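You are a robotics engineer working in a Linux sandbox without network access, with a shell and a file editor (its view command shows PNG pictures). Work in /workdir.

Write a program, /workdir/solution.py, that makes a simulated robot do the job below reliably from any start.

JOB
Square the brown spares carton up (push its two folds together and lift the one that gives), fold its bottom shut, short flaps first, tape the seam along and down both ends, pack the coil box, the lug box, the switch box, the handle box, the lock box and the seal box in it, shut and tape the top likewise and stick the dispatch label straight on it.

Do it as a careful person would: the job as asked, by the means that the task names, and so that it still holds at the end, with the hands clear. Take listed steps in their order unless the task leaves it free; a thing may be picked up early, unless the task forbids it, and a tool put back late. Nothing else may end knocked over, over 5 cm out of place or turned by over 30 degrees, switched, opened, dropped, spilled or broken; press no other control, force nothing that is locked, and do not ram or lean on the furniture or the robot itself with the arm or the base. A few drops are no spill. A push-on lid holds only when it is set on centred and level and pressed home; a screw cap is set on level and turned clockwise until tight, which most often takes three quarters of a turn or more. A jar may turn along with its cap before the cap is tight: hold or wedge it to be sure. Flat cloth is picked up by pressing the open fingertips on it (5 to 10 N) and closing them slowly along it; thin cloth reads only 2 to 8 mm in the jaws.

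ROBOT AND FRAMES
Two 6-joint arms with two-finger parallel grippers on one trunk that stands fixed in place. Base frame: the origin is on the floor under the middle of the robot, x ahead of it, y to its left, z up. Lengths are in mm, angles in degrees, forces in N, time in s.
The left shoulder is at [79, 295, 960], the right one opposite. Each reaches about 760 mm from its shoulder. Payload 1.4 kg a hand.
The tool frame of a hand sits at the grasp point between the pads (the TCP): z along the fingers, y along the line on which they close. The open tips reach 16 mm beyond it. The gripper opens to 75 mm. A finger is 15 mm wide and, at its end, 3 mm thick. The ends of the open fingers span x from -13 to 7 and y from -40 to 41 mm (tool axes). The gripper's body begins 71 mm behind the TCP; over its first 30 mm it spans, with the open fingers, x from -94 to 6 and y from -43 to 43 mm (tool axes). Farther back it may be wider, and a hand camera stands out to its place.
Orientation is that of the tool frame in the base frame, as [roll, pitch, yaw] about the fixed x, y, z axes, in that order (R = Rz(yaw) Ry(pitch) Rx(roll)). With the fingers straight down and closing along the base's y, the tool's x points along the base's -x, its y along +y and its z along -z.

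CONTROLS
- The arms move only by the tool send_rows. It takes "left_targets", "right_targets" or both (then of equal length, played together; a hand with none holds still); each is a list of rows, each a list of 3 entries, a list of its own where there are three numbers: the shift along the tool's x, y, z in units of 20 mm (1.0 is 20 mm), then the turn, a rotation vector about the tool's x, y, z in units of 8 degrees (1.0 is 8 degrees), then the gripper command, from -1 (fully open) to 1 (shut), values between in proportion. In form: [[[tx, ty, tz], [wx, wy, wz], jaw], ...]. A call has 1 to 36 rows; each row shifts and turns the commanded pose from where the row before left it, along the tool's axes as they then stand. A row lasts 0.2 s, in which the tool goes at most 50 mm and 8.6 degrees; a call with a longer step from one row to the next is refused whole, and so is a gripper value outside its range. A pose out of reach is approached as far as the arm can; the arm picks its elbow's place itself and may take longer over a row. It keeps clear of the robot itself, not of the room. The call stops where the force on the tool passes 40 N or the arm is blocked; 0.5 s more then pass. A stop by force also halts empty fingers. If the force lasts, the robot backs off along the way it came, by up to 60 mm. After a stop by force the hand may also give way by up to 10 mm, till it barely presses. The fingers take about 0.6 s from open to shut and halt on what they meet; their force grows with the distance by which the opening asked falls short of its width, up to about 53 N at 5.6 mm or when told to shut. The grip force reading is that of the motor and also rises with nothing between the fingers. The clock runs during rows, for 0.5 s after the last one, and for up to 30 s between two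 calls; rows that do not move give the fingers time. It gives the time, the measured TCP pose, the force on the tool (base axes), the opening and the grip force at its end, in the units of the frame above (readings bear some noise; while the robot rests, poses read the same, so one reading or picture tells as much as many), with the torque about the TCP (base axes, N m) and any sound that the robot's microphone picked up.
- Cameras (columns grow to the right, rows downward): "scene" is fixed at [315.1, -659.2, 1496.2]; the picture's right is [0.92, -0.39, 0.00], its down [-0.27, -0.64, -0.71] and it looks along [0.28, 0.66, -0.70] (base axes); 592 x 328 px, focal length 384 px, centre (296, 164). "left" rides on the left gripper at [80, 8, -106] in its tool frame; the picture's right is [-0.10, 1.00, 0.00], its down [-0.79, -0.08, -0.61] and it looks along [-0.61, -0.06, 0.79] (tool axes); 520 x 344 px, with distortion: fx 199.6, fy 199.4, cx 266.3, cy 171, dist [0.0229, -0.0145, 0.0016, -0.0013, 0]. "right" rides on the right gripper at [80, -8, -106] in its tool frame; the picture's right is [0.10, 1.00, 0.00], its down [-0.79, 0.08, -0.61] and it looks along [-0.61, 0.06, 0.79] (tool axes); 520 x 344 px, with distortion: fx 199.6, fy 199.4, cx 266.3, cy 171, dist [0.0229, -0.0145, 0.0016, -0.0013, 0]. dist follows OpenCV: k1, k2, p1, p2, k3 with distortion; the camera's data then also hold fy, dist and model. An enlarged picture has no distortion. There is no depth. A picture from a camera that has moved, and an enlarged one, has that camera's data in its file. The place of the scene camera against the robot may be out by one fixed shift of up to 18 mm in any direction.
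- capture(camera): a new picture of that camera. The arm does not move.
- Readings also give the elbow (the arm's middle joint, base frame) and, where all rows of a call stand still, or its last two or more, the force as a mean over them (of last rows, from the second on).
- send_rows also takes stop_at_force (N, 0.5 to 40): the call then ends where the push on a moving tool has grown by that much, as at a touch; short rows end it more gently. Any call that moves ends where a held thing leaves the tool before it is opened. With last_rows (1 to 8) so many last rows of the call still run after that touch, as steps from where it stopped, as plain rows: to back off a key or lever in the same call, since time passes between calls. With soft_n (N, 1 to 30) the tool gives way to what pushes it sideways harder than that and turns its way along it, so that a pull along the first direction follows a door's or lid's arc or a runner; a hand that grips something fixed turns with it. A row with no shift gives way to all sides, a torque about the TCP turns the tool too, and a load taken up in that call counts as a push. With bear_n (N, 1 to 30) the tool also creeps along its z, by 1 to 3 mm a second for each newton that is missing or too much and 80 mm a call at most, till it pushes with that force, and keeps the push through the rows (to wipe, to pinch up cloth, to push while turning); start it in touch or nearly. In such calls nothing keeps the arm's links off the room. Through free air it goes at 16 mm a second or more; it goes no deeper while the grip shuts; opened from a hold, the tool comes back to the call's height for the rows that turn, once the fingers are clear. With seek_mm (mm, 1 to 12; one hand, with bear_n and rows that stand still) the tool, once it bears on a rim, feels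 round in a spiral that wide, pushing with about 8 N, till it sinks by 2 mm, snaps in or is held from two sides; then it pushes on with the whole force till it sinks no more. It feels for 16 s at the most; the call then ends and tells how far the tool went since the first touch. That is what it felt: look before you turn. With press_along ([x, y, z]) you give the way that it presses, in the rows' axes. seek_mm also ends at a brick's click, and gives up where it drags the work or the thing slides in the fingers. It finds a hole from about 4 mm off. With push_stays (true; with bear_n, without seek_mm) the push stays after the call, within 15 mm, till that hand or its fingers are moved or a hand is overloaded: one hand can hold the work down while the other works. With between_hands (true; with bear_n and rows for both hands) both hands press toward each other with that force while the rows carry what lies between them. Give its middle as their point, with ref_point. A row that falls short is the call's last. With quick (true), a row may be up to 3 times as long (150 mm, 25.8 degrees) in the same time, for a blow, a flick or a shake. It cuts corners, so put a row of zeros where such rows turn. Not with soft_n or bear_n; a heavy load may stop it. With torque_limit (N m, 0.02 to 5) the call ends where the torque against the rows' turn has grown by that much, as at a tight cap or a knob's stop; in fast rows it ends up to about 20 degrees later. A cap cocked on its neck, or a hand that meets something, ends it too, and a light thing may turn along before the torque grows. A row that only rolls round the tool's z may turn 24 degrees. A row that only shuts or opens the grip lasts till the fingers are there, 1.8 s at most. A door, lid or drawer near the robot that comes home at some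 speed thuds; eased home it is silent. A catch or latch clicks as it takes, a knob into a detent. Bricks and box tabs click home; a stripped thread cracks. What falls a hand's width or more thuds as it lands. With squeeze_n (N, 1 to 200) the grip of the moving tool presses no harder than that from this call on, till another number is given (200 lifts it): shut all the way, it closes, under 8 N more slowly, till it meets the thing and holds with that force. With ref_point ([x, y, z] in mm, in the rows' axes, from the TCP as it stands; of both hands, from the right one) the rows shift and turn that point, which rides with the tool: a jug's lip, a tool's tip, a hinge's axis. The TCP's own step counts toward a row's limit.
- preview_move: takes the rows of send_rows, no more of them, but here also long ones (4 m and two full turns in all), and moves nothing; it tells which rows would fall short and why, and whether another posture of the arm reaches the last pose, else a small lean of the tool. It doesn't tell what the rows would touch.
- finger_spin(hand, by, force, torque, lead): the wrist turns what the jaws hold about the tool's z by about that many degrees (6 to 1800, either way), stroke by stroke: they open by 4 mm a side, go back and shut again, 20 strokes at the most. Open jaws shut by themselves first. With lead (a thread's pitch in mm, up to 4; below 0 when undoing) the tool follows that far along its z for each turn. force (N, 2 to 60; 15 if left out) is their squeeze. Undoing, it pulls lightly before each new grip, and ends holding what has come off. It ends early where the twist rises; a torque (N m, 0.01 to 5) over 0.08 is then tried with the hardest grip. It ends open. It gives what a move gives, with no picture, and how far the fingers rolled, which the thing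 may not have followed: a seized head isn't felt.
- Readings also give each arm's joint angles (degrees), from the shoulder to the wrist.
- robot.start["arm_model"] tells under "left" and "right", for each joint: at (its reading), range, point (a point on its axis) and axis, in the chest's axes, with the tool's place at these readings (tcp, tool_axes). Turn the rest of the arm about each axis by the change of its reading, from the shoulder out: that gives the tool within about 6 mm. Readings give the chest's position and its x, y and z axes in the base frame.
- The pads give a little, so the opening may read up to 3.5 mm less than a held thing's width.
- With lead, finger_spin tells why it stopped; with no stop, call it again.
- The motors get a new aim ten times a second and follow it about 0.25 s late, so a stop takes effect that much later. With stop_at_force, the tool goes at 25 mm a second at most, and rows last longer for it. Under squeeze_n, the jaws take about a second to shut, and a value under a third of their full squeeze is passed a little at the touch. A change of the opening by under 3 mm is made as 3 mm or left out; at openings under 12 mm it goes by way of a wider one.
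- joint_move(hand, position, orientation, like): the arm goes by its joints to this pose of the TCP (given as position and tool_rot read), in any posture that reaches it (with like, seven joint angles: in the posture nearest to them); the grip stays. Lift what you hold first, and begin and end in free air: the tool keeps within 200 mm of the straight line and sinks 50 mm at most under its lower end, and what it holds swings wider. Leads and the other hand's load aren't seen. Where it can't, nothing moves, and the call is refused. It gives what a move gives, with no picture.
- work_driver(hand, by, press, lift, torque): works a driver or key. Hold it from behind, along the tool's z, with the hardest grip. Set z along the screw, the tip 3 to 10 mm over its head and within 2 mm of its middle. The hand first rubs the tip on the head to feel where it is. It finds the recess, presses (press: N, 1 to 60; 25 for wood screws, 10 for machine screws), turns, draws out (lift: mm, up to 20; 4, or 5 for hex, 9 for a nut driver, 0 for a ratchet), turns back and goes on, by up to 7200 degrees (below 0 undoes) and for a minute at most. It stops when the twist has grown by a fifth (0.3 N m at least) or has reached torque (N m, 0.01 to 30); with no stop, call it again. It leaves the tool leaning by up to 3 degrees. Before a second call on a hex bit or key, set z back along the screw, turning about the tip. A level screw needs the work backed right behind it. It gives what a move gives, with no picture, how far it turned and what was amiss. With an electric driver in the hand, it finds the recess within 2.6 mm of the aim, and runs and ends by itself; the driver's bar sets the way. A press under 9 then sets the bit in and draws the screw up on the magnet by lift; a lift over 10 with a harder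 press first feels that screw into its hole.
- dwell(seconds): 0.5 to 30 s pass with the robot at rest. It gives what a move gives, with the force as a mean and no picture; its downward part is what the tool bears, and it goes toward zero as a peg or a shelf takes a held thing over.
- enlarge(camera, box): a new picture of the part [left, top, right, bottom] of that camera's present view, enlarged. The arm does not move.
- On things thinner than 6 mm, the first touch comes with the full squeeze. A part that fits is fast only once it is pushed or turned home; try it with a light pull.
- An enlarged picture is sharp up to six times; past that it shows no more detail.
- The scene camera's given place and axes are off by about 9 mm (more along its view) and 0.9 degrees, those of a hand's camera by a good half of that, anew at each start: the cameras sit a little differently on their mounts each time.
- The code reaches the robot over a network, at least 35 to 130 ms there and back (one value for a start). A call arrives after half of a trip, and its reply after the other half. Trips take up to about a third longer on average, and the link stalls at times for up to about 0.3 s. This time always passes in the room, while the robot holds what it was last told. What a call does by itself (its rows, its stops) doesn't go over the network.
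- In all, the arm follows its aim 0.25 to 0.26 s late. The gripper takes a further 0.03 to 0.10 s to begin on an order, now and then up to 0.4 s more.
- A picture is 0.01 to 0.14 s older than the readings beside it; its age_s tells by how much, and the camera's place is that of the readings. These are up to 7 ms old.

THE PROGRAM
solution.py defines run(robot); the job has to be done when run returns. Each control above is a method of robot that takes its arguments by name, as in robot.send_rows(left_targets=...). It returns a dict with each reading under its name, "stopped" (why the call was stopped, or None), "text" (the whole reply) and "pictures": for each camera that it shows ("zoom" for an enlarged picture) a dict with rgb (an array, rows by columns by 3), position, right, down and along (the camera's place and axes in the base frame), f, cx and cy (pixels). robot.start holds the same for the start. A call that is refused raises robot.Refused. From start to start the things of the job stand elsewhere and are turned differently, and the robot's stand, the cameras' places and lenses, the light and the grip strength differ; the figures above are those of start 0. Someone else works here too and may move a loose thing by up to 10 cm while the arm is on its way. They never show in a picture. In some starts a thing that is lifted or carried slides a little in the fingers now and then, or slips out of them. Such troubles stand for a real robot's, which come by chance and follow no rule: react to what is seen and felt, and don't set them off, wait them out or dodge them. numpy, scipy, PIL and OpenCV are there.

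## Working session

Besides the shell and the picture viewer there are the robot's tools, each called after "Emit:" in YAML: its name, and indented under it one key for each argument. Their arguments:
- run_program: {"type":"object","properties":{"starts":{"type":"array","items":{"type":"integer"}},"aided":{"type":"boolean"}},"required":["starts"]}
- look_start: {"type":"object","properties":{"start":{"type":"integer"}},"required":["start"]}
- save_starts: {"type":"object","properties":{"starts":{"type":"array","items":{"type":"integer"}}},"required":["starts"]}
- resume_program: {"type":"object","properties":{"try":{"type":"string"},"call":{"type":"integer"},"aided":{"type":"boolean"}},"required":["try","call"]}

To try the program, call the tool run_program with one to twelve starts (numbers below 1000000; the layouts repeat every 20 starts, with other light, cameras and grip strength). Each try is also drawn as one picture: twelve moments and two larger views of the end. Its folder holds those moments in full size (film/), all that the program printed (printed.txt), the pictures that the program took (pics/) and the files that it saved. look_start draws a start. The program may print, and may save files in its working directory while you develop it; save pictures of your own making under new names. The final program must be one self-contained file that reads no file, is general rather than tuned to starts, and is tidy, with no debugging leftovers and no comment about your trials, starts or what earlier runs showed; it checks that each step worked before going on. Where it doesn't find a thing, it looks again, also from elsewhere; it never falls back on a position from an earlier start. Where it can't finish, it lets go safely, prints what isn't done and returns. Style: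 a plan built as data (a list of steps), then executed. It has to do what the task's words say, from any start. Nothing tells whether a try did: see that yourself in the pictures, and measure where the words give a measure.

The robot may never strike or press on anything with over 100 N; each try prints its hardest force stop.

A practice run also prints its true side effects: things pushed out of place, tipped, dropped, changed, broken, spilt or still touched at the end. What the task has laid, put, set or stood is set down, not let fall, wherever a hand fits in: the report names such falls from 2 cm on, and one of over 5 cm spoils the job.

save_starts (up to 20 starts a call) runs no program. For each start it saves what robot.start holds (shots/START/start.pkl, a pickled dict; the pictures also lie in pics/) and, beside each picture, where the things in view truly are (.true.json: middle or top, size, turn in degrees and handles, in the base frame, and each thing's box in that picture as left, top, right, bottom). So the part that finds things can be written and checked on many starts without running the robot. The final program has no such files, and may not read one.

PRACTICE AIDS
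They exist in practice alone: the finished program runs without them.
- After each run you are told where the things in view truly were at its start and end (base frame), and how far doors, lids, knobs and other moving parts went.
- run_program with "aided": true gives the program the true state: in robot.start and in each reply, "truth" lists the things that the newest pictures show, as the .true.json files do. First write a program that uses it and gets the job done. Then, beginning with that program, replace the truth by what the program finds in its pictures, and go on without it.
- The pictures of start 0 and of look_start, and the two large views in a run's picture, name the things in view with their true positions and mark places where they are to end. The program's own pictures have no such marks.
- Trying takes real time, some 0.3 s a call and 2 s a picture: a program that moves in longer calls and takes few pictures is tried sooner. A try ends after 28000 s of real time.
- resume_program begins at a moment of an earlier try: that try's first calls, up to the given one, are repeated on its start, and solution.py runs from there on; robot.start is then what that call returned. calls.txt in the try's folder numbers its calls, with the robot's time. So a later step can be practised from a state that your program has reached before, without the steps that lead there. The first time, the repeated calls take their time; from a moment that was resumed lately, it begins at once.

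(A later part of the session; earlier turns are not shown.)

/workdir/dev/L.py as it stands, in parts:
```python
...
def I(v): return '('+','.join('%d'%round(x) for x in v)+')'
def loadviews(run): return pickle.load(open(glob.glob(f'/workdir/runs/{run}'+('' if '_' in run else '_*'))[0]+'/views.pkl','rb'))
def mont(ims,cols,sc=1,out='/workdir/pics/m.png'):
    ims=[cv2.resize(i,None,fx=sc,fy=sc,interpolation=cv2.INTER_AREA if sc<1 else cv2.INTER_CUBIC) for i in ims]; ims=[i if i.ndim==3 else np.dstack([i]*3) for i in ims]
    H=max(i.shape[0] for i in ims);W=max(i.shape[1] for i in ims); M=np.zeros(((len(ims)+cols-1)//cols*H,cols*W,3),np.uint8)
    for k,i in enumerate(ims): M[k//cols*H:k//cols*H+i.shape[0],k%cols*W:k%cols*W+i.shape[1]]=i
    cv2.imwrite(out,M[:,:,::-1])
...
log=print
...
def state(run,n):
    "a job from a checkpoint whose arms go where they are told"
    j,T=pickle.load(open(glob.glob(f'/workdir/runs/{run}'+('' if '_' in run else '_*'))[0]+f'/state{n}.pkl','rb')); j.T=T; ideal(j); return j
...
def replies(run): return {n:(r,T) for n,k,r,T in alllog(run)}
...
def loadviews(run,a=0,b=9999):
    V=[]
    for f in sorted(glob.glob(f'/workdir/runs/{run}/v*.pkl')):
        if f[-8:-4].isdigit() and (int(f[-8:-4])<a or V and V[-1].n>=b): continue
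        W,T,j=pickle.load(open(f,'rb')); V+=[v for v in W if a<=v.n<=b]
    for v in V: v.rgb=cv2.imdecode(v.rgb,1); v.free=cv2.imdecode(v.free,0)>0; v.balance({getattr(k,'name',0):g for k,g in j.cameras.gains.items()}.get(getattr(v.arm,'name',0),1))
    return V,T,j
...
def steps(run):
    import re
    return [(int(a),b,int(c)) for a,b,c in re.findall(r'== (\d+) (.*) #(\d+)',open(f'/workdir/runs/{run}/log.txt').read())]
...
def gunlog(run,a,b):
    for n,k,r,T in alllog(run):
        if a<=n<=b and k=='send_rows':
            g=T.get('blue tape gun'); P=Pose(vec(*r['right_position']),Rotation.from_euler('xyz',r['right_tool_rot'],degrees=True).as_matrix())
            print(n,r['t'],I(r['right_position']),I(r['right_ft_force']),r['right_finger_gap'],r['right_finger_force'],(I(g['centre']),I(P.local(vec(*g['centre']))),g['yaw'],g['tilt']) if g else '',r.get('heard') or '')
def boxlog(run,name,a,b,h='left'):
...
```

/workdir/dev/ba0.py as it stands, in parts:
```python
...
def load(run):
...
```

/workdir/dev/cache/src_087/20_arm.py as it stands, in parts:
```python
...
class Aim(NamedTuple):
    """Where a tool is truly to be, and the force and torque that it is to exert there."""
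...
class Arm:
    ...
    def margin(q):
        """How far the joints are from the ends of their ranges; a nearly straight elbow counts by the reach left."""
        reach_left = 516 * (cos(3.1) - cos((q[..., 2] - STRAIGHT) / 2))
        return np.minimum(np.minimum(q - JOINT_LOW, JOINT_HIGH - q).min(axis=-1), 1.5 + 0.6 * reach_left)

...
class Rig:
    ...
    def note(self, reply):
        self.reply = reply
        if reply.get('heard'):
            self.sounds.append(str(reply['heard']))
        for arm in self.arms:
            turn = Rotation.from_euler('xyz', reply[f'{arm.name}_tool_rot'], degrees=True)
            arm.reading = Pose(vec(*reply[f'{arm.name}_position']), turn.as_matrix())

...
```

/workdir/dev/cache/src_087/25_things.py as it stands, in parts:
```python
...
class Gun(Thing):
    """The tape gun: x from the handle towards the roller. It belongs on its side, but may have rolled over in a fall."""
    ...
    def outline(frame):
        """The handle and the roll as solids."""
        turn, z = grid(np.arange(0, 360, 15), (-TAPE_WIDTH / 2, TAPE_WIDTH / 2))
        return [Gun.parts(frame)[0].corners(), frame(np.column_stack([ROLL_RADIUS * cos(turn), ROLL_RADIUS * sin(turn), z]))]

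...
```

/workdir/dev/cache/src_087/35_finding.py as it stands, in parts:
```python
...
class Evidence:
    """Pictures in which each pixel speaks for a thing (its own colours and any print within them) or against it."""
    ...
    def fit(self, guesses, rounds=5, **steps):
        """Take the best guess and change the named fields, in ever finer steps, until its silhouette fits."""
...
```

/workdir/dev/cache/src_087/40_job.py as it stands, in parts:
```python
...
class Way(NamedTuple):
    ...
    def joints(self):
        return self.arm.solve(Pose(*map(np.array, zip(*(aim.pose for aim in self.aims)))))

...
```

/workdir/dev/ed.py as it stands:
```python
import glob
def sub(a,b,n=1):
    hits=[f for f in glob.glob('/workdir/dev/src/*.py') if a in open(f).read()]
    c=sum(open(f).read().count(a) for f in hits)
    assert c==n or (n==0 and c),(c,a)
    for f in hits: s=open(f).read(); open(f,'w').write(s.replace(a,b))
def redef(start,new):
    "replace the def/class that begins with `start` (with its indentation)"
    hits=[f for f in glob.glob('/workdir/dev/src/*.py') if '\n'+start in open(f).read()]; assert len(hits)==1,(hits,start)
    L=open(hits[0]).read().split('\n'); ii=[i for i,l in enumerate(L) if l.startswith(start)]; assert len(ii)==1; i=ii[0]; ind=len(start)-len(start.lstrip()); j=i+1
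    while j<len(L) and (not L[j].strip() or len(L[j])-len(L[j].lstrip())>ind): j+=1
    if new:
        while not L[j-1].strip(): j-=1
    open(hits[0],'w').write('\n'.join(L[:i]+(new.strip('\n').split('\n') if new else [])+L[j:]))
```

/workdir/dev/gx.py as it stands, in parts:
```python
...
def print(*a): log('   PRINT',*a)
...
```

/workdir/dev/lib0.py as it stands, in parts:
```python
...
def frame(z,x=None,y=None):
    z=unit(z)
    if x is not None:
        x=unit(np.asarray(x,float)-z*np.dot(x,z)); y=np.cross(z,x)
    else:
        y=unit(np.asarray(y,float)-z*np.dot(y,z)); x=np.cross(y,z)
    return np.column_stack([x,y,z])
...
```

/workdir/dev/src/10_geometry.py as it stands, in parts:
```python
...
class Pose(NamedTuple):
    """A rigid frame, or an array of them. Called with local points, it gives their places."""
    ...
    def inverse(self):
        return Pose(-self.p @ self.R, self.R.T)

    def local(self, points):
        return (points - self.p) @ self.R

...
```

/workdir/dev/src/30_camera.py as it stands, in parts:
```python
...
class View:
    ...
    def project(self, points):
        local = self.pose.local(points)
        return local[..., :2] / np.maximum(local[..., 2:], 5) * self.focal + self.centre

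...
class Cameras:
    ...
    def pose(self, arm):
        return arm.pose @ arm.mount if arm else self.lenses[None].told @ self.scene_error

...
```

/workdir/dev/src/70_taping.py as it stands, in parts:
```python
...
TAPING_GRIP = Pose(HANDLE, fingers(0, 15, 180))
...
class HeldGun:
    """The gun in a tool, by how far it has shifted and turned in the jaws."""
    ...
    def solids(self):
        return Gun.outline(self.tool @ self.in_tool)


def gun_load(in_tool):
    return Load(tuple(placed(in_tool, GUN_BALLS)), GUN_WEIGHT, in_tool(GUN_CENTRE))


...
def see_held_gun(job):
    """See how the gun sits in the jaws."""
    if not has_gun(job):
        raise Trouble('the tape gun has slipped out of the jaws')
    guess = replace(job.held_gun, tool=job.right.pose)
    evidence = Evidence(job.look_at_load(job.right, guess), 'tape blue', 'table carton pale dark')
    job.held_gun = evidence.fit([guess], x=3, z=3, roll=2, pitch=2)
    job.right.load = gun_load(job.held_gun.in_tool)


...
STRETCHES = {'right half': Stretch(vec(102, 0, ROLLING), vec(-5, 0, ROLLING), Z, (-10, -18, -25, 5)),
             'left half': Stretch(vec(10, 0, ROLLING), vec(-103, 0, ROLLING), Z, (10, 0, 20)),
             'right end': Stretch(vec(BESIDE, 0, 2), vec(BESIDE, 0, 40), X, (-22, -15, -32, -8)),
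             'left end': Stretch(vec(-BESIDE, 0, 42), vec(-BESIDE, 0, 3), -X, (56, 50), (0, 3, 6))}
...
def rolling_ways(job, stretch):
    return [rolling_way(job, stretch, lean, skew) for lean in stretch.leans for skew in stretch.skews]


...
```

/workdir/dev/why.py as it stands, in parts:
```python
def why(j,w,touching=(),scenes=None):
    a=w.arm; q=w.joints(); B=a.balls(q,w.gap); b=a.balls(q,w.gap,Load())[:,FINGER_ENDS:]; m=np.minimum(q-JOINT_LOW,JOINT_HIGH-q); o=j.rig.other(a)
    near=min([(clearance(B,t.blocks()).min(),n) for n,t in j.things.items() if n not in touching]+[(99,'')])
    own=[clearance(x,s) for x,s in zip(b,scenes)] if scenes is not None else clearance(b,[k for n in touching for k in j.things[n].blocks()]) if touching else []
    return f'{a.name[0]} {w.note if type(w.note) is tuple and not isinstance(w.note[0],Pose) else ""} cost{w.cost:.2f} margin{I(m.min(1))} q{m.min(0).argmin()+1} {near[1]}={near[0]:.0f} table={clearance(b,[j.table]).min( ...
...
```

```bash
cd /workdir/dev; grep -n "CHECKPOINT" /workdir/runs/092_start116/log.txt | tail -4; sed -n '/== 11 /,$p' /workdir/runs/092_start116/log.txt | cut -c1-200 | head -40; cat > y_.py <<'E'
exec(open('L.py').read())
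import re
n=int(re.findall(r'CHECKPOINT (\d+)',open('/workdir/runs/092_start116/log.txt').read())[-1])
j=state('092_start116',n)
print(j.held_gun.x,j.held_gun.z,j.held_gun.roll,j.held_gun.pitch, j.carton, j.stations['taping'], j.edge, j.right.offset, j.right.shift)
V,T,j2=loadviews('092_start116',330,370)
g=j2.held_gun; print(g.x,g.z,g.roll,g.pitch)
for jj in (j,j2):
  for name,s in STRETCHES.items():
    for w in rolling_ways(jj,s): print(name,why(jj,w,['carton']), I(w.arm.margin(w.joints())))
E
OMP_NUM_THREADS=1 python3 y_.py
```

```text
36:CHECKPOINT 234  MB 270 t 450.5
39:CHECKPOINT 270  MB 270 t 509.3
45:CHECKPOINT 295  MB 270 t 550.7
51:CHECKPOINT 322  MB 270 t 597.1
== 11 tape the right half of the bottom  #270
  !! 290 549.2 {'heard': 'snap'}
   tint 0 (81,77,77,0,0,0,0,0,0)
   tint 0 (80,70,70,70,70,71,71,72,72)
   seen (426,-144,-37) corner 92  (90,90,90,90) | true bb=90 fb=90 ft=2 lb=91 lw=90 rb=91 c(382,-202,866) -36 90
CHECKPOINT 295  MB 270 t 550.7
== 12 tape the left half of the bottom  #295
  !! 317 595.8 {'heard': 'snap'}
   tint 0 (0,0,0,0,0,0,0,0,0)
   tint 0 (69,68,70,69,71,69,70,71,72)
   seen (427,-144,-37) corner 92  (90,90,90,90) | true bb=90 fb=90 ft=1 lb=91 lw=90 rb=91 c(382,-201,866) -36 90
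CHECKPOINT 322  MB 270 t 597.1
== 13 tape the right end of the bottom  #322
   EXC act Trouble('a place is out of reach of the right hand') #330 ['tape', 'track', 'move', '<genexpr>', 'command_for']
   PRINT Trouble: a place is out of reach of the right hand
  !! 331 619.3 {'heard': 'snap'}
   tint 0 (0,0,0,0,0,0,0,0,0)
   tint 0 (0,0,0,0,0,0,0,0,0)
   tint 1 (85,80,21,0,0,-1,0,0,-1)
   tint 2 (89,65,11,-1,0,1,0,0,0)
   seen (426,-144,-37) corner 92  (90,90,90,90) | true bb=90 fb=90 ft=1 lb=91 lw=90 rb=91 c(382,-201,866) -36 90
   NOT OK
== 13 tape the right end of the bottom AGAIN 1 #342
   NO WAY l  cost0.38 margin(40,48,57,57,57,57) q4 =99 table=212 own(121,86,46,46,46,46) sep=230
   NO WAY r (-8, 0) cost0.15 margin(10,11,11,11,11,4) q3 =99 table=233 own(129,110,108,134,134,153) sep=431
   EXC act Trouble('there is no way to tape the right end') #342 ['tape', 'needed']
   PRINT Trouble: there is no way to tape the right end
   tint 0 (0,0,0,0,0,0,0,0,0)
   tint 0 (0,0,0,0,0,0,0,0,0)
   tint 1 (77,75,19,-1,-2,0,-1,0,-1)
   tint 2 (82,83,13,0,0,0,-1,1,-1)
   seen (426,-144,-37) corner 92  (90,90,90,90) | true bb=90 fb=90 ft=1 lb=91 lw=90 rb=91 c(382,-201,866) -36 90
   NOT OK
== 13 tape the right end of the bottom AGAIN 2 #351
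   NO WAY l  cost0.38 margin(40,48,57,57,57,57) q4 =99 table=212 own(121,86,46,46,46,46) sep=230
   NO WAY r (-8, 0) cost0.15 margin(10,11,11,11,11,4) q3 =99 table=233 own(129,110,108,134,134,153) sep=431
   EXC act Trouble('there is no way to tape the right end') #351 ['tape', 'needed']
   PRINT Trouble: there is no way to tape the right end
   tint 0 (0,0,0,0,0,0,0,0,0)
   tint 0 (0,0,0,0,0,0,0,0,0)
0.9375 6.1875 -2.0 -0.125 Carton(x=np.float64(427.25), y=np.float64(-143.75), yaw=np.float64(-37.25), corner=np.float64(92.0), lying=False, lower=0.0, front=90, right=90, back=90, left=90) Carton(x=428, y=-140, yaw=-34, corner=90, lying=False, lower=90, front=90, right=90, back=90, left=90) 300.0 [-0.2 -0.4 -0.   3.2 -1.4 -1.9] [10.9  2.5 -2.2]
4.3125 5.0625 15.625 -2.25
right half r (-10, 0) cost0.00 margin(29,29,29,37,37,37) q5 =99 table=276 own(156,133,134,128,128,155) sep=364 (29,29,29,37,37,37)
right half r (-18, 0) cost0.05 margin(26,26,25,32,32,32) q5 =99 table=276 own(153,130,133,120,120,147) sep=367 (26,26,25,32,32,32)
right half r (-25, 0) cost0.10 margin(23,23,22,28,28,28) q5 =99 table=276 own(150,128,131,111,111,137) sep=367 (22,23,22,28,28,28)
right half r (5, 0) cost0.15 margin(38,38,37,49,49,49) q5 =99 table=276 own(161,137,137,137,137,164) sep=320 (38,38,37,49,49,49)
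left half r (10, 0) cost0.00 margin(53,53,52,50,50,57) q3 =99 table=276 own(162,137,137,137,137,165) sep=220 (53,53,52,50,50,57)
left half r (0, 0) cost0.05 margin(44,44,43,53,53,60) q5 =99 table=276 own(159,135,135,135,135,162) sep=258 (44,44,43,53,53,60)
left half r (20, 0) cost0.10 margin(57,51,52,47,47,54) q3 =99 table=276 own(160,136,136,137,137,164) sep=186 (57,51,52,47,47,54)
right end r (-22, 0) cost0.00 margin(22,23,23,23,23,22) q5 =99 table=224 own(121,101,100,125,125,144) sep=447 (22,23,23,23,23,14)
right end r (-15, 0) cost0.05 margin(25,26,26,26,26,25) q5 =99 table=233 own(114,96,95,123,123,140) sep=439 (25,26,26,26,26,25)
right end r (-32, 0) cost0.10 margin(15,19,19,19,19,-6) q3 card=99 table=209 own(130,109,108,128,128,144) sep=464 (6,19,19,12,12,-6)
right end r (-8, 0) cost0.15 margin(28,29,29,29,29,28) q5 =99 table=240 own(107,92,90,121,121,136) sep=434 (28,29,29,29,29,28)
left end r (56, 0) cost0.00 margin(32,28,29,23,23,27) q3 =99 table=235 own(151,132,133,113,113,134) sep=137 (32,28,29,23,23,27)
left end r (56, 3) cost0.20 margin(35,32,32,26,26,30) q3 =99 table=240 own(153,134,135,114,114,135) sep=128 (35,32,32,26,26,30)
left end r (56, 6) cost0.80 margin(38,36,36,30,30,34) q3 =99 table=243 own(156,136,138,115,115,137) sep=120 (38,36,36,30,30,34)
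left end r (50, 0) cost0.05 margin(33,31,31,24,24,28) q3 =99 table=241 own(148,130,131,108,108,129) sep=130 (33,31,31,24,24,28)
left end r (50, 3) cost0.25 margin(37,34,35,28,28,31) q3 =99 table=245 own(150,132,134,110,110,130) sep=120 (37,34,35,28,28,31)
left end r (50, 6) cost0.85 margin(41,38,39,32,32,35) q3 =99 table=249 own(153,135,137,111,111,132) sep=110 (41,38,39,32,32,35)
right half r (-10, 0) cost0.00 margin(11,11,11,16,16,16) q5 =99 table=276 own(159,137,140,119,119,146) sep=342 (11,11,11,16,16,16)
right half r (-18, 0) cost0.05 margin(6,7,7,12,12,12) q3 =99 table=270 own(155,134,138,106,106,133) sep=342 (3,7,7,12,12,12)
right half r (-25, 0) cost0.10 margin(-6,4,-6,8,8,8) q3 =99 table=251 own(143,132,132,93,93,120) sep=342 (-6,3,-6,8,8,8)
right half r (5, 0) cost0.15 margin(19,19,19,27,27,27) q5 =99 table=276 own(166,142,144,137,137,165) sep=306 (19,19,19,27,27,27)
left half r (10, 0) cost0.00 margin(30,30,29,47,47,47) q5 =99 table=276 own(166,141,141,141,141,169) sep=208 (30,30,29,47,47,47)
left half r (0, 0) cost0.05 margin(22,22,22,35,35,35) q5 =99 table=276 own(156,132,132,132,132,159) sep=240 (22,22,22,35,35,35)
left half r (20, 0) cost0.10 margin(40,40,39,53,53,60) q5 =99 table=276 own(170,146,146,146,146,173) sep=176 (40,40,39,53,53,60)
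right end r (-22, 0) cost0.00 margin(-6,-6,-3,-6,-6,-6) q3 =99 table=199 own(116,119,119,125,125,122) sep=459 (-6,-6,-3,-6,-6,-6)
right end r (-15, 0) cost0.05 margin(-6,8,8,8,8,-6) q3 =99 table=222 own(131,115,114,136,136,138) sep=443 (-6,8,8,4,4,-6)
right end r (-32, 0) cost0.10 margin(-9,-6,-6,-6,-6,-10) q4 =99 table=166 own(93,101,101,104,104,95) sep=446 (-9,-6,-6,-6,-6,-10)
right end r (-8, 0) cost0.15 margin(10,11,11,11,11,4) q3 =99 table=233 own(129,110,108,134,134,153) sep=431 (10,11,11,11,11,2)
left end r (56, 0) cost0.00 margin(39,36,37,29,29,33) q3 =99 table=256 own(152,136,138,110,110,130) sep=126 (39,36,37,29,29,33)
left end r (56, 3) cost0.20 margin(43,40,40,33,33,36) q3 =99 table=260 own(155,139,141,112,112,132) sep=116 (43,40,40,33,33,36)
left end r (56, 6) cost0.80 margin(46,44,44,37,37,40) q3 =99 table=264 own(158,142,144,114,114,134) sep=108 (46,44,44,37,37,40)
left end r (50, 0) cost0.05 margin(40,38,38,30,30,33) q3 =99 table=259 own(148,134,136,105,105,124) sep=121 (40,38,38,30,30,33)
left end r (50, 3) cost0.25 margin(44,42,42,34,34,37) q3 =99 table=263 own(151,137,139,108,108,127) sep=110 (44,42,42,34,34,37)
left end r (50, 6) cost0.85 margin(48,46,46,38,38,41) q3 =99 table=267 own(154,140,142,110,110,129) sep=100 (48,46,46,38,38,41)
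```

```bash
cd /workdir/dev; cat src/35_finding.py | sed -n 1,95p; cat > y_.py <<'E'
exec(open('L.py').read())
gunlog('092_start116',300,335)
V,T,j2=loadviews('092_start116',322,330)
print([(v.n,getattr(v.arm,'name',None),v.rgb.shape) for v in V])
g=j2.held_gun
ims=[]
for v in V:
    for gg in (g,replace(g,roll=-2,x=1,z=6,pitch=0)):
        im=v.rgb.copy()
        for s in gg.solids():
            cv2.polylines(im,[cv2.convexHull(np.int32(v.project(s)))],True,(255,0,0),1)
        ims.append(im)
mont(ims,2)
E
OMP_NUM_THREADS=1 python3 y_.py
```

```text
# ----------------------------------------------------------------------------------------------- finding things

CELL = 4.0
MAP_X, MAP_Y = np.meshgrid(np.arange(150, 1000, CELL), np.arange(-1100, 750, CELL), indexing='ij')


def colour_map(views, colours, height=0.0, screen=None):
    """For each cell of a level map, the share of the views that see it, past any screen, in one of the named colours."""
    points = np.stack([MAP_X, MAP_Y, np.full_like(MAP_X, TABLE + height)], axis=-1)
    coloured, seen = 0, 0.5
    for view in views:
        clear = ~screen.hides(points, view.pose.p) if screen else 1
        coloured = coloured + clear * view.sample(view.mask(colours), points)
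        seen = seen + clear * view.sample(view.free, points)
    return coloured / seen


def smoothed(chart, size):
    return cv2.GaussianBlur(np.float32(chart), (0, 0), size / CELL)


def peak(chart):
    """The place and the value of a map's highest cell."""
    cell = chart.argmax()
    return MAP_X.flat[cell], MAP_Y.flat[cell], chart.flat[cell]


def remoteness(thing):
    """How far each cell of the map is from a thing."""
    return np.hypot(MAP_X - thing.x, MAP_Y - thing.y)


def silhouette(view, solids, screens=()):
    """Convex solids drawn in a view, behind any screens: the mask, and the part of the picture that it covers."""
    outlines = [view.project(solid) for solid in solids if (view.pose.local(solid)[:, 2] > 5).all()]
    every = np.concatenate(outlines or [np.zeros((1, 2))])
    low = np.clip(every.min(axis=0).astype(int), 0, np.array(view.shape[::-1]) - 1)
    high = np.clip(every.max(axis=0).astype(int) + 2, low + 1, view.shape[::-1])
    mask = np.zeros((high - low)[::-1], np.uint8)
    for value, shapes in ((1, outlines), (0, map(view.project, screens))):
        for shape in shapes:
            cv2.fillConvexPoly(mask, cv2.convexHull(np.int32((shape - low) * 16)), value, cv2.LINE_8, 4)
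    return mask, (slice(low[1], high[1]), slice(low[0], high[0]))


def hulls(mask):
    """A mask with each of its patches made convex."""
    patches = cv2.morphologyEx(cv2.medianBlur(np.uint8(mask), 3), cv2.MORPH_CLOSE, np.ones((7, 7)))
    for contour in cv2.findContours(patches, cv2.RETR_EXTERNAL, cv2.CHAIN_APPROX_SIMPLE)[0]:
        cv2.fillConvexPoly(patches, cv2.convexHull(contour), 1)
    return patches


class Evidence:
    """Pictures in which each pixel speaks for a thing (its own colours and any print within them) or against it."""

    def __init__(self, views, own, against, printed=None, parts=slice(None)):
        self.images = []
        self.add(views, own, against, printed, parts)

    def add(self, views, own, against, printed=None, parts=slice(None)):
        """Take in pictures whose colours go for some of the thing's solids."""
        for view in views:
            mask = view.mask(own)
            if printed:
                mask = np.maximum(mask, hulls(mask) * view.mask(printed))
            self.images.append((view, mask - view.mask(against) * (1 - mask), parts))

    def covered(self, thing):
        solids = thing.solids()
        for view, image, parts in self.images:
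            mask, window = silhouette(view, solids[parts], thing.screens(view.pose.p) if isinstance(thing, Gun) else ())
            yield image[window][mask > 0]

    def score(self, thing):
        return sum(values.sum() for values in self.covered(thing))

    def support(self, thing):
        """The share of the telling pixels in a thing's silhouette that speak for it."""
        values = np.concatenate(list(self.covered(thing)))
        return (values > 0).sum() / ((values != 0).sum() + 20)

    def fit(self, guesses, rounds=5, **steps):
        """Take the best guess and change the named fields, in ever finer steps, until its silhouette fits."""
        thing = max(guesses, key=self.score)
        best = self.score(thing)
        for scale in 0.5 ** np.arange(rounds):
            for _ in range(8):
                before = best
                for (name, step), sign in itertools.product(steps.items(), (1, -1)):
                    trial = replace(thing, **{name: getattr(thing, name) + sign * scale * step})
                    score = self.score(trial)
                    if score > best:
                        thing, best = trial, score
                if best == before:
300 561.6 (454,-155,1163) (0,0,-4) 21.8 52.6 ('(471,-169,1098)', '(64,-21,13)', 47.0, 91) 
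301 567.1 (454,-155,1163) (0,0,-5) 21.8 53.2 ('(471,-169,1098)', '(64,-21,13)', 45.0, 91) 
304 570.0 (456,-158,1134) (0,0,0) 21.8 53.1 ('(472,-170,1072)', '(60,-20,14)', 87.0, 91) rip
305 570.7 (456,-158,1134) (0,0,2) 21.8 52.4 ('(472,-170,1072)', '(60,-20,14)', 87.0, 91) 
306 571.7 (452,-153,1135) (0,-1,4) 21.8 52.7 ('(469,-169,1072)', '(63,-22,12)', 30.0, 91) 
307 572.8 (434,-140,1136) (0,-1,3) 21.8 52.8 ('(453,-156,1073)', '(63,-23,12)', -4.0, 91) rip
308 574.2 (417,-127,1137) (0,0,2) 21.8 52.9 ('(435,-144,1073)', '(63,-23,11)', -12.0, 91) rip
309 575.3 (402,-115,1137) (1,-1,4) 21.8 53.3 ('(421,-133,1073)', '(64,-24,11)', -15.0, 91) rip
310 576.5 (388,-105,1138) (0,-2,3) 21.8 53.2 ('(407,-123,1074)', '(64,-24,11)', -13.0, 91) 
311 577.6 (375,-95,1138) (1,0,3) 21.8 53.1 ('(394,-112,1073)', '(65,-24,11)', -10.0, 91) rip
312 578.7 (362,-85,1139) (1,0,2) 21.8 53.2 ('(381,-102,1074)', '(64,-24,11)', -9.0, 91) rip
313 579.5 (362,-85,1139) (1,0,4) 21.8 52.4 ('(381,-102,1074)', '(64,-24,11)', -11.0, 91) 
314 581.8 (367,-88,1169) (-1,0,-6) 21.8 52.5 ('(384,-103,1101)', '(67,-22,11)', 16.0, 91) 
315 586.0 (367,-88,1169) (0,-1,-4) 21.8 52.6 ('(384,-103,1101)', '(67,-22,11)', 16.0, 91) 
316 589.4 (367,-88,1169) (0,0,-5) 21.8 53.0 ('(384,-103,1101)', '(67,-22,11)', 16.0, 91) 
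317 595.8 (413,-525,1046) (1,-1,-4) 21.8 52.9 ('(403,-531,977)', '(69,-13,8)', 42.0, 90) snap
323 600.7 (624,-288,1047) (-1,1,-5) 21.8 52.9 ('(626,-286,982)', '(58,-24,16)', 140.0, 90) 
324 603.2 (624,-288,1047) (-1,1,-4) 21.8 52.8 ('(626,-287,982)', '(58,-25,16)', 140.0, 90) 
325 604.0 (626,-288,1049) (1,0,-4) 21.8 53.0 ('(630,-287,983)', '(58,-25,17)', 139.0, 91) 
326 609.2 (626,-288,1048) (-1,0,-4) 21.8 52.9 ('(630,-287,984)', '(57,-25,16)', 139.0, 91) 
329 613.3 (606,-274,1037) (2,0,-6) 21.8 53.2 ('(612,-275,976)', '(53,-28,9)', 140.0, 95) rip
330 614.1 (606,-274,1037) (4,-2,-4) 21.8 52.9 ('(612,-275,976)', '(54,-28,10)', 140.0, 95) 
331 619.3 (415,-523,1046) (1,0,-3) 21.8 52.8 ('(405,-529,976)', '(69,-13,8)', 44.0, 90) snap
332 623.5 (414,-523,1046) (0,-1,-3) 21.8 53.1 ('(404,-529,976)', '(69,-13,9)', 40.0, 90) 
333 626.4 (414,-523,1046) (2,0,-3) 21.8 52.9 ('(404,-529,976)', '(69,-13,9)', 40.0, 90) 
[(327, None, (328, 592, 3)), (328, 'right', (344, 520, 3))]
```

View /workdir/pics/m.png

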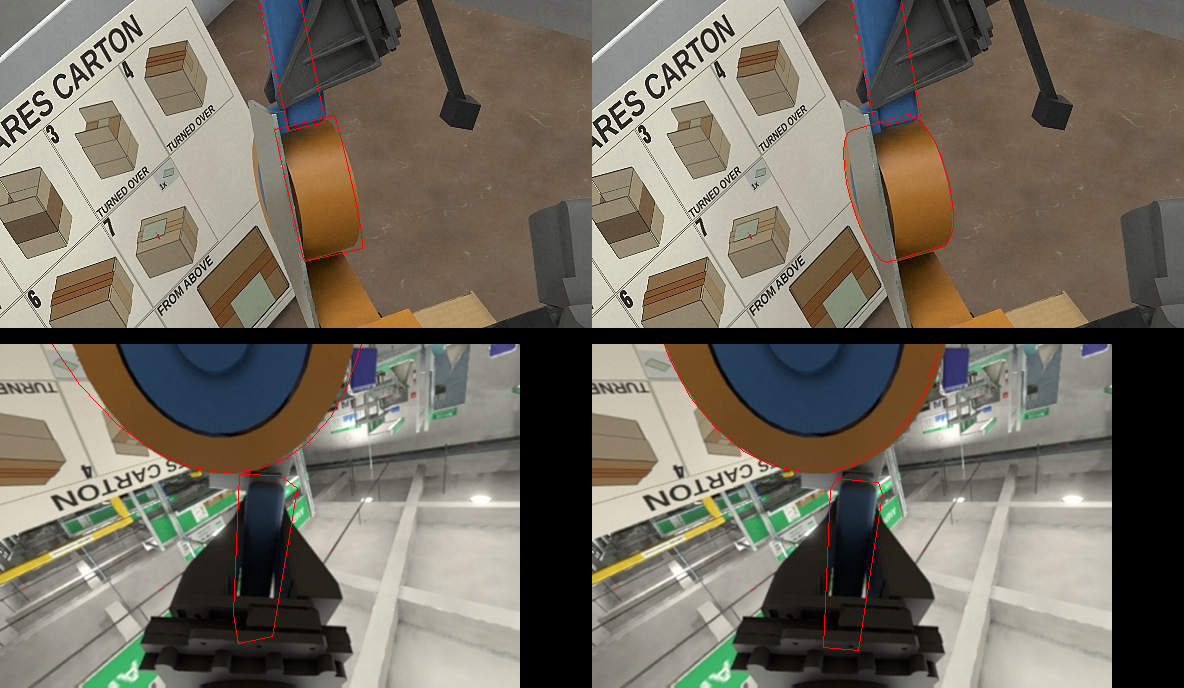

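```bash
cd /workdir/dev; sed -n '/^class Thing/,/^class Carton/p' src/25_things.py | head -60; sed -n '/^ROLLER\b/,$p;/^class Gun/,$p' src/25_things.py | uniq | head -70
```

```text
class Thing:
    """Something that stands on the table."""
    x: float = 0.0
    y: float = 0.0
    yaw: float = 0.0

    @property
    def foot(self):
        return Pose(vec(self.x, self.y, TABLE), spin(Z, self.yaw))

    def blocks(self):
        raise NotImplementedError

    def solids(self):
        """Convex sets of points that together give its silhouette."""
        return [block.corners() for block in self.blocks()]

    def room(self, blocks):
        """How far it is from some blocks."""
        shares = np.stack(grid(*[np.linspace(-1, 1, 7)] * 3), axis=-1)
        points = np.concatenate([own.pose(own.half * shares) for own in self.blocks()])
        return min(block.distance(points).min() for block in blocks)

    def moved_to(self, x, y, yaw):
        return replace(self, x=x, y=y, yaw=yaw)

    def towards(self, other, share):
        x, y, _ = self.foot.towards(other.foot, share).p
        return self.moved_to(x, y, self.yaw + share * wrap(other.yaw - self.yaw))

    def is_near(self, other, length, angle):
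        return bool((self.foot.distance(other.foot) < (length, angle)).all())


@dataclass(frozen=True)
class Cuboid(Thing):
    size: tuple = ()
    raised: float = 0.0

    @property
    def middle(self):
        return self.foot.shifted((self.raised + self.size[2] / 2) * Z)

    def blocks(self):
        return [Block(self.middle, vec(*self.size) / 2)]

    def overlap(self, other):
        """The share of its ground plan that lies in another's."""
        shares = np.linspace(-0.45, 0.45, 10)
        points = other.foot.local(self.foot(np.stack(grid(shares, shares, [0]), axis=-1) * self.size))
        return (abs(points) <= vec(*other.size) / 2).all(axis=1).mean()


@dataclass(frozen=True)
class Card(Thing):
    """The instruction card, by the middle of its lower edge."""

    def blocks(self):
        return [Block.between((0, -210, 0), (6, 210, 328), self.foot @ Pose(R=spin(Y, 36)))]

ROLLER = vec(104, -60, 0)    # in the tape gun's frame, whose origin is the middle of the roll

@dataclass(frozen=True)
class Thing:
    """Something that stands on the table."""
    x: float = 0.0
    y: float = 0.0
    yaw: float = 0.0

    @property
    def foot(self):
        return Pose(vec(self.x, self.y, TABLE), spin(Z, self.yaw))

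    def blocks(self):
        raise NotImplementedError

    def solids(self):
        """Convex sets of points that together give its silhouette."""
        return [block.corners() for block in self.blocks()]

    def room(self, blocks):
        """How far it is from some blocks."""
        shares = np.stack(grid(*[np.linspace(-1, 1, 7)] * 3), axis=-1)
        points = np.concatenate([own.pose(own.half * shares) for own in self.blocks()])
        return min(block.distance(points).min() for block in blocks)

    def moved_to(self, x, y, yaw):
        return replace(self, x=x, y=y, yaw=yaw)

    def towards(self, other, share):
        x, y, _ = self.foot.towards(other.foot, share).p
        return self.moved_to(x, y, self.yaw + share * wrap(other.yaw - self.yaw))

    def is_near(self, other, length, angle):
        return bool((self.foot.distance(other.foot) < (length, angle)).all())

@dataclass(frozen=True)
class Cuboid(Thing):
    size: tuple = ()
    raised: float = 0.0

    @property
    def middle(self):
        return self.foot.shifted((self.raised + self.size[2] / 2) * Z)

    def blocks(self):
        return [Block(self.middle, vec(*self.size) / 2)]

    def overlap(self, other):
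        """The share of its ground plan that lies in another's."""
        shares = np.linspace(-0.45, 0.45, 10)
        points = other.foot.local(self.foot(np.stack(grid(shares, shares, [0]), axis=-1) * self.size))
        return (abs(points) <= vec(*other.size) / 2).all(axis=1).mean()

@dataclass(frozen=True)
class Card(Thing):
    """The instruction card, by the middle of its lower edge."""

    def blocks(self):
        return [Block.between((0, -210, 0), (6, 210, 328), self.foot @ Pose(R=spin(Y, 36)))]

@dataclass(frozen=True)
class Gun(Thing):
    """The tape gun: x from the handle towards the roller. It belongs on its side, but may have rolled over in a fall."""
    roll: float = 0.0
    rise: float = 0.0    # how far its handle is up, as when it stands on its head or leans on something

    @cached_property
    def middle(self):
        dip = np.interp(self.roll, (-180, -90, 0, 90, 180), (4, 20, 0, 6, 4))    # till the handle's end rests on the table
```

```bash
cd /workdir/dev; cat > y_.py <<'E'
exec(open('L.py').read())
import re
for d in sorted(glob.glob('/workdir/runs/088*')+glob.glob('/workdir/runs/092*')):
    out=[]
    for f in sorted(glob.glob(d+'/state*.pkl'),key=lambda f:int(re.findall(r'state(\d+)',f)[0])):
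        j,T=pickle.load(open(f,'rb'))
        if j.step in (12,13,14,15,16,31,32,33,34,35):
            g=j.held_gun; out.append(I((g.x,g.z,g.roll,g.pitch)))
    print(d[-12:],*out)
E
OMP_NUM_THREADS=1 python3 y_.py
```

```text
/088_start63 (0,3,4,2) (0,4,3,2) (0,3,4,2) (0,11,0,3) (-1,4,5,4) (0,0,2,0) (0,0,3,0) (-1,4,3,3) (1,8,5,4) (-2,4,6,5)
/088_start64 (3,7,0,-1) (6,5,0,0) (6,6,-1,0) (6,5,0,-1) (5,5,-2,-1) (2,8,1,0) (1,8,1,0) (1,9,-2,0) (2,1,2,0) (1,5,-1,1)
/088_start65 (4,5,3,1) (4,5,0,1) (4,4,4,1) (4,10,2,1) (5,4,1,-1) (-1,8,4,3) (-1,8,1,3) (-2,6,4,3) (0,8,4,3) (0,4,1,0)
/088_start66 (2,3,-1,0) (2,2,-2,0) (6,1,1,-1)
/088_start67 (0,6,0,1) (0,6,0,1) (0,6,0,1) (0,6,0,2) (0,4,2,2) (0,5,1,2) (0,5,2,2) (0,5,1,2) (0,3,0,2) (0,4,2,2)
/088_start68 (0,7,1,2) (0,6,2,2) (0,6,2,2) (1,8,1,2) (0,4,7,2) (0,3,3,1) (0,2,1,1) (0,2,2,1) (0,4,2,2) (0,2,5,2)
/088_start69 (0,10,-1,1) (0,10,-1,2) (0,8,2,1) (0,8,1,1) (0,8,3,1) (0,8,1,-1) (0,11,-1,0) (0,11,1,1) (0,12,2,2) (-1,11,4,2)
/088_start70 (-1,3,-1,0) (-1,3,-1,0) (-1,2,0,1) (-1,2,0,1) (-1,1,2,0) (2,2,1,0) (2,2,0,0) (2,3,0,0) (2,3,0,0) (2,2,0,0)
/088_start71 (2,2,4,0) (2,2,5,0) (2,3,4,0) (2,4,3,0) (1,-1,6,0) (1,4,2,0) (1,4,1,0) (2,4,4,0) (2,5,3,0) (0,1,6,0)
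/088_start72 (-2,3,-2,0) (-1,4,-1,1) (-2,4,-1,2) (-2,4,-2,2) (-1,4,-1,2) (0,3,-2,0) (0,3,0,0) (0,5,-2,0) (0,3,-1,0) (0,2,0,0)
092_start116 (1,6,-2,0) (1,6,-2,0)
092_start117 (1,2,0,0) (1,2,0,0) (1,2,0,0) (1,4,-2,0) (1,2,1,0) (2,4,1,2) (2,4,1,2) (2,4,1,2) (0,2,1,1) (0,0,1,0)
092_start118 (2,4,3,2) (2,4,3,2) (2,4,3,2) (1,7,0,2) (1,3,7,4) (0,0,1,0) (0,2,-3,0) (0,-1,2,0) (0,0,0,0) (0,-4,6,0)
092_start120 (2,6,-1,0) (5,3,-4,0) (9,5,-2,1) (9,4,-2,1) (9,3,1,1) (-1,2,2,0) (-2,2,2,0) (-1,3,0,0) (-1,4,-2,0) (1,10,-1,1)
092_start122 (1,4,0,0) (7,-1,0,2) (13,-1,3,2) (2,2,0,0) (2,4,0,2)
```

```bash
cd /workdir/dev; sed -n '/^class Gun/,/^@dataclass/p' src/25_things.py; sed -n '/^def gun_evidence/,/^def find_table/p' src/35_finding.py | head -50
```

```text
class Gun(Thing):
    """The tape gun: x from the handle towards the roller. It belongs on its side, but may have rolled over in a fall."""
    roll: float = 0.0
    rise: float = 0.0    # how far its handle is up, as when it stands on its head or leans on something

    @cached_property
    def middle(self):
        dip = np.interp(self.roll, (-180, -90, 0, 90, 180), (4, 20, 0, 6, 4))    # till the handle's end rests on the table
        turned = Pose(R=spin(Y, self.rise - dip) @ spin(X, self.roll))
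        points = np.concatenate([*self.outline(turned), turned(ROLLER - ROLLER_RADIUS * Y + np.outer((-29, 29), Z))])
        return self.foot @ turned.shifted(-points[:, 2].min() * Z)

    @property
    def on_edge(self):
        return bool(abs(sin(self.roll)) > 0.7)

    def is_near(self, other, length, angle):
        return self.roll == other.roll and super().is_near(other, length, angle)

    @staticmethod
    def parts(frame):
        """The handle, the head and the roll."""
        spans = [((-191, -41, -14), (-63, -13, 14)), ((50, -72, -29), (116, -25, 29)),
                 ((-53, -34, -29), (53, 34, 29)), ((-34, -53, -29), (34, 53, 29))]
        return [Block.between(low, high, frame) for low, high in spans]

    @staticmethod
    def outline(frame):
        """The handle and the roll as solids."""
        turn, z = grid(np.arange(0, 360, 15), (-TAPE_WIDTH / 2, TAPE_WIDTH / 2))
        return [Gun.parts(frame)[0].corners(), frame(np.column_stack([ROLL_RADIUS * cos(turn), ROLL_RADIUS * sin(turn), z]))]

    def blocks(self):
        return self.parts(self.middle)

    def solids(self):
        middle = self.middle
        tape = [(x, y, z) for x, y in ((20, -49), (100, -72), (116, -62), (104, -48)) for z in (-24, 24)]
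        return self.outline(middle) + [middle(tape)] * self.on_edge

    def screens(self, camera):
        """The side plate, which mirrors the table, if it is turned towards a camera."""
        middle = self.middle
        plate = [(x, y, -34) for x, y in ((-82, 18), (-82, -46), (106, -68), (112, -54), (28, 24))]
        return [middle(plate)] if middle.local(camera)[2] < -34 else []


@dataclass(frozen=True)
def gun_evidence(views, carton=None):
    """The handle and the roll's core are blue; the tape that is on a carton already does not count."""
    for view in views if carton else ():
        strip = Block(carton.middle, vec(LENGTH / 2, TAPE_WIDTH / 2, LONG_HINGE) + 8)
        mask, window = silhouette(view, [strip.corners()])
        view.free[window] &= (mask == 0) | (view.mask('blue')[window] > 0)
    evidence = Evidence(views, 'blue', 'table pale', parts=slice(2))
    evidence.add(views, 'tape', 'table pale', parts=slice(1, None))
    return evidence


def find_gun(views, carton=None):
    """Once there is a carton to tape, the gun may have fallen and come to rest in any attitude."""
    evidence = gun_evidence(views, carton)
    ring, core = colour_map(views, 'tape', 53), colour_map(views, 'blue', 53)
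    spots = [peak(smoothed(core, 16) * smoothed(ring, 36) * smoothed(ring + core, 30) ** 2)[:2],
             peak(smoothed(ring, 25) ** 2 * smoothed(core, 80))[:2]]
    attitudes = [(0, 0)] + [(180, 0), (90, 0), (90, 40), (-90, 0), (-90, 35), (-90, 68)] * bool(carton)
    fits = [evidence.fit([Gun(*spot, yaw + turn, *attitude) for turn in range(0, 90, 6)], rounds=2, x=10, y=10, yaw=5)
            for spot, attitude, yaw in itertools.product(spots, attitudes, range(-180, 180, 90))]
    gun = max(fits, key=lambda fit: evidence.score(fit) * (1 - 0.03 * bool(fit.roll) - 0.01 * bool(fit.rise)))
    gun = evidence.fit([gun], x=4, y=4, yaw=2, **dict.fromkeys(['roll', 'rise'] * bool(gun.rise), 6))
    if evidence.support(gun) < 0.7:
        raise Trouble('the tape gun is not in view')
    return gun


def find_feeder(views, edge):
    """The label feeder and the label that it holds out."""
    top = FEEDER_SIZE[2]
    region = (MAP_X > edge + 200) & (MAP_X < edge + 520)
    chart = smoothed(colour_map(views, 'pale', top), 25) * smoothed(colour_map(views, 'green', top), 35)
    x, y, _ = peak(chart * smoothed(colour_map(views, 'dark', top / 2), 35) * region)
    guesses = [Cuboid(x, y, yaw, tuple(LABEL_SIZE), top - 0.5) for yaw in range(-150, -20, 10)]
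    evidence = Evidence(views, 'pale green', 'dark table')
    label = evidence.fit(guesses, x=8, y=8, yaw=4)
    if evidence.support(label) < 0.7:
        raise Trouble('the label is not in view')
    guess = Cuboid(*label.foot(26 * Y)[:2], label.yaw, tuple(FEEDER_SIZE))
    return Evidence(views, 'dark', 'table').fit([guess], rounds=3, x=3, y=3), label


def box_evidence(views, name, raised=0.0):
    return Evidence(views, BOXES[name][0], 'shade' if raised else 'table', printed='pale dark')


def find_box(views, name, region, raised=0.0, screen=None, shape=None):
    """A box that lies in a region of the map, on whichever side but more likely in a given shape; None if none is seen."""
    colour, size = BOXES[name]
    chart = smoothed(colour_map(views, colour, raised + size[2] / 2, screen) * region, 14)
```

```bash
cd /workdir/dev; cat > y_.py <<'E'
from ed import *
sub('''    def screens(self, camera):
        """The side plate, which mirrors the table, if it is turned towards a camera."""
        middle = self.middle
        plate = [(x, y, -34) for x, y in ((-82, 18), (-82, -46), (106, -68), (112, -54), (28, 24))]
        return [middle(plate)] if middle.local(camera)[2] < -34 else []
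''','''    @staticmethod
    def side_plate(frame, camera):
        """The bright plate that hides a part of the roll, if it is turned towards a camera."""
        plate = [(x, y, -34) for x, y in ((-82, 18), (-82, -46), (106, -68), (112, -54), (28, 24))]
        return [frame(plate)] if frame.local(camera)[2] < -34 else []

    def screens(self, camera):
        return self.side_plate(self.middle, camera)
''')
sub('''        return Gun.outline(self.tool @ self.in_tool)
''','''        return Gun.outline(self.tool @ self.in_tool)

    def screens(self, camera):
        return Gun.side_plate(self.tool @ self.in_tool, camera)
''')
sub('''thing.screens(view.pose.p) if isinstance(thing, Gun) else ())''','''thing.screens(view.pose.p) if hasattr(thing, 'screens') else ())''')
E
python3 y_.py; cat > y_.py <<'E'
exec(open('L.py').read())
import re
for d in sys.argv[1:]:
    S=steps(d); R=replies(d); out=[]
    for (k,name,a),(_,_,b) in zip(S,S[1:]+[(0,0,9999)]):
        if not(11<=k<=15 or 30<=k<=34): continue
        V,T,j=loadviews(d,a,b)
        # first pair of (scene,right) close-ups with the gun held
        for v,w in zip(V,V[1:]):
            if v.arm is None and getattr(w.arm,'name',0)=='right' and w.n==v.n+1 and R[v.n][0]['right_finger_gap']>15:
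                tool=w.pose@j.right.mount.inverse() if 0 else None
                r=R[v.n][0]; j.rig.note(r); j.right.aim=Aim(Pose()); j.right.load=gun_load(TAPING_GRIP.inverse())
                g=HeldGun(j.right.pose); E=Evidence([v,w],'tape blue','table carton pale dark')
                new=E.fit([g],x=3,z=3,roll=2,pitch=2)
                sc=HeldGun.screens; HeldGun.screens=lambda s,c:[]
                old=E.fit([g],x=3,z=3,roll=2,pitch=2); HeldGun.screens=sc
                one=Evidence([w],'tape blue','table carton pale dark').fit([g],x=3,z=3,roll=2,pitch=2)
                out.append('%d '%k+'/'.join(I((f.x,f.z,f.roll,f.pitch)) for f in (old,new,one))); break
    print(d,*out,sep='\n   ')
E
OMP_NUM_THREADS=1 python3 y_.py 092_start116 092_start118 088_start63
```

```text
Traceback (most recent call last):
  File "/workdir/dev/y_.py", line 10, in <module>
    if v.arm is None and getattr(w.arm,'name',0)=='right' and w.n==v.n+1 and R[v.n][0]['right_finger_gap']>15:
                                                                             ~~~~~~~~~^^^^^^^^^^^^^^^^^^^^
KeyError: 'right_finger_gap'
```

```bash
cd /workdir/dev; sed -i "s/R=replies(d);/R={n:x for n,x in replies(d).items() if 'right_finger_gap' in x[0]}; R={n:R[max(m for m in R if m<=n)] for n in range(min(R),max(R)+9)};/" y_.py; OMP_NUM_THREADS=1 python3 y_.py 092_start116 092_start118 088_start63
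```

```text
092_start116
   11 (1,6,-2,0)/(1,4,-3,-2)/(-1,6,2,3)
   12 (1,6,-2,0)/(1,9,-3,1)/(-1,2,0,0)
   13 (4,5,16,-2)/(0,5,-1,0)/(-2,9,5,6)
092_start118
   11 (2,4,3,2)/(2,4,3,2)/(2,2,3,0)
   12 (2,2,2,0)/(2,2,2,0)/(2,1,3,0)
   13 (2,4,3,2)/(2,4,3,2)/(2,2,3,0)
   14 (1,7,0,2)/(1,7,0,2)/(0,-2,4,2)
   30 (0,0,1,0)/(0,0,1,0)/(0,0,1,0)
   31 (0,1,-1,0)/(0,1,-1,0)/(0,0,0,0)
   32 (-1,-1,2,0)/(-1,-1,2,0)/(0,-1,2,0)
   33 (0,0,1,0)/(0,0,1,0)/(0,-2,4,0)
088_start63
   11 (0,3,5,2)/(0,3,5,2)/(0,0,3,0)
   12 (1,3,-2,0)/(1,3,-2,0)/(0,0,2,0)
   13 (-1,5,4,4)/(-1,5,4,4)/(0,3,4,2)
   14 (0,12,0,2)/(0,12,0,2)/(0,3,2,1)
   30 (0,2,2,0)/(0,2,2,0)/(0,0,2,0)
   31 (0,0,2,0)/(0,0,2,0)/(0,0,2,0)
   32 (-1,3,4,2)/(-1,3,4,2)/(-1,2,3,2)
   33 (1,4,2,0)/(1,4,2,0)/(-1,-16,12,0)
```

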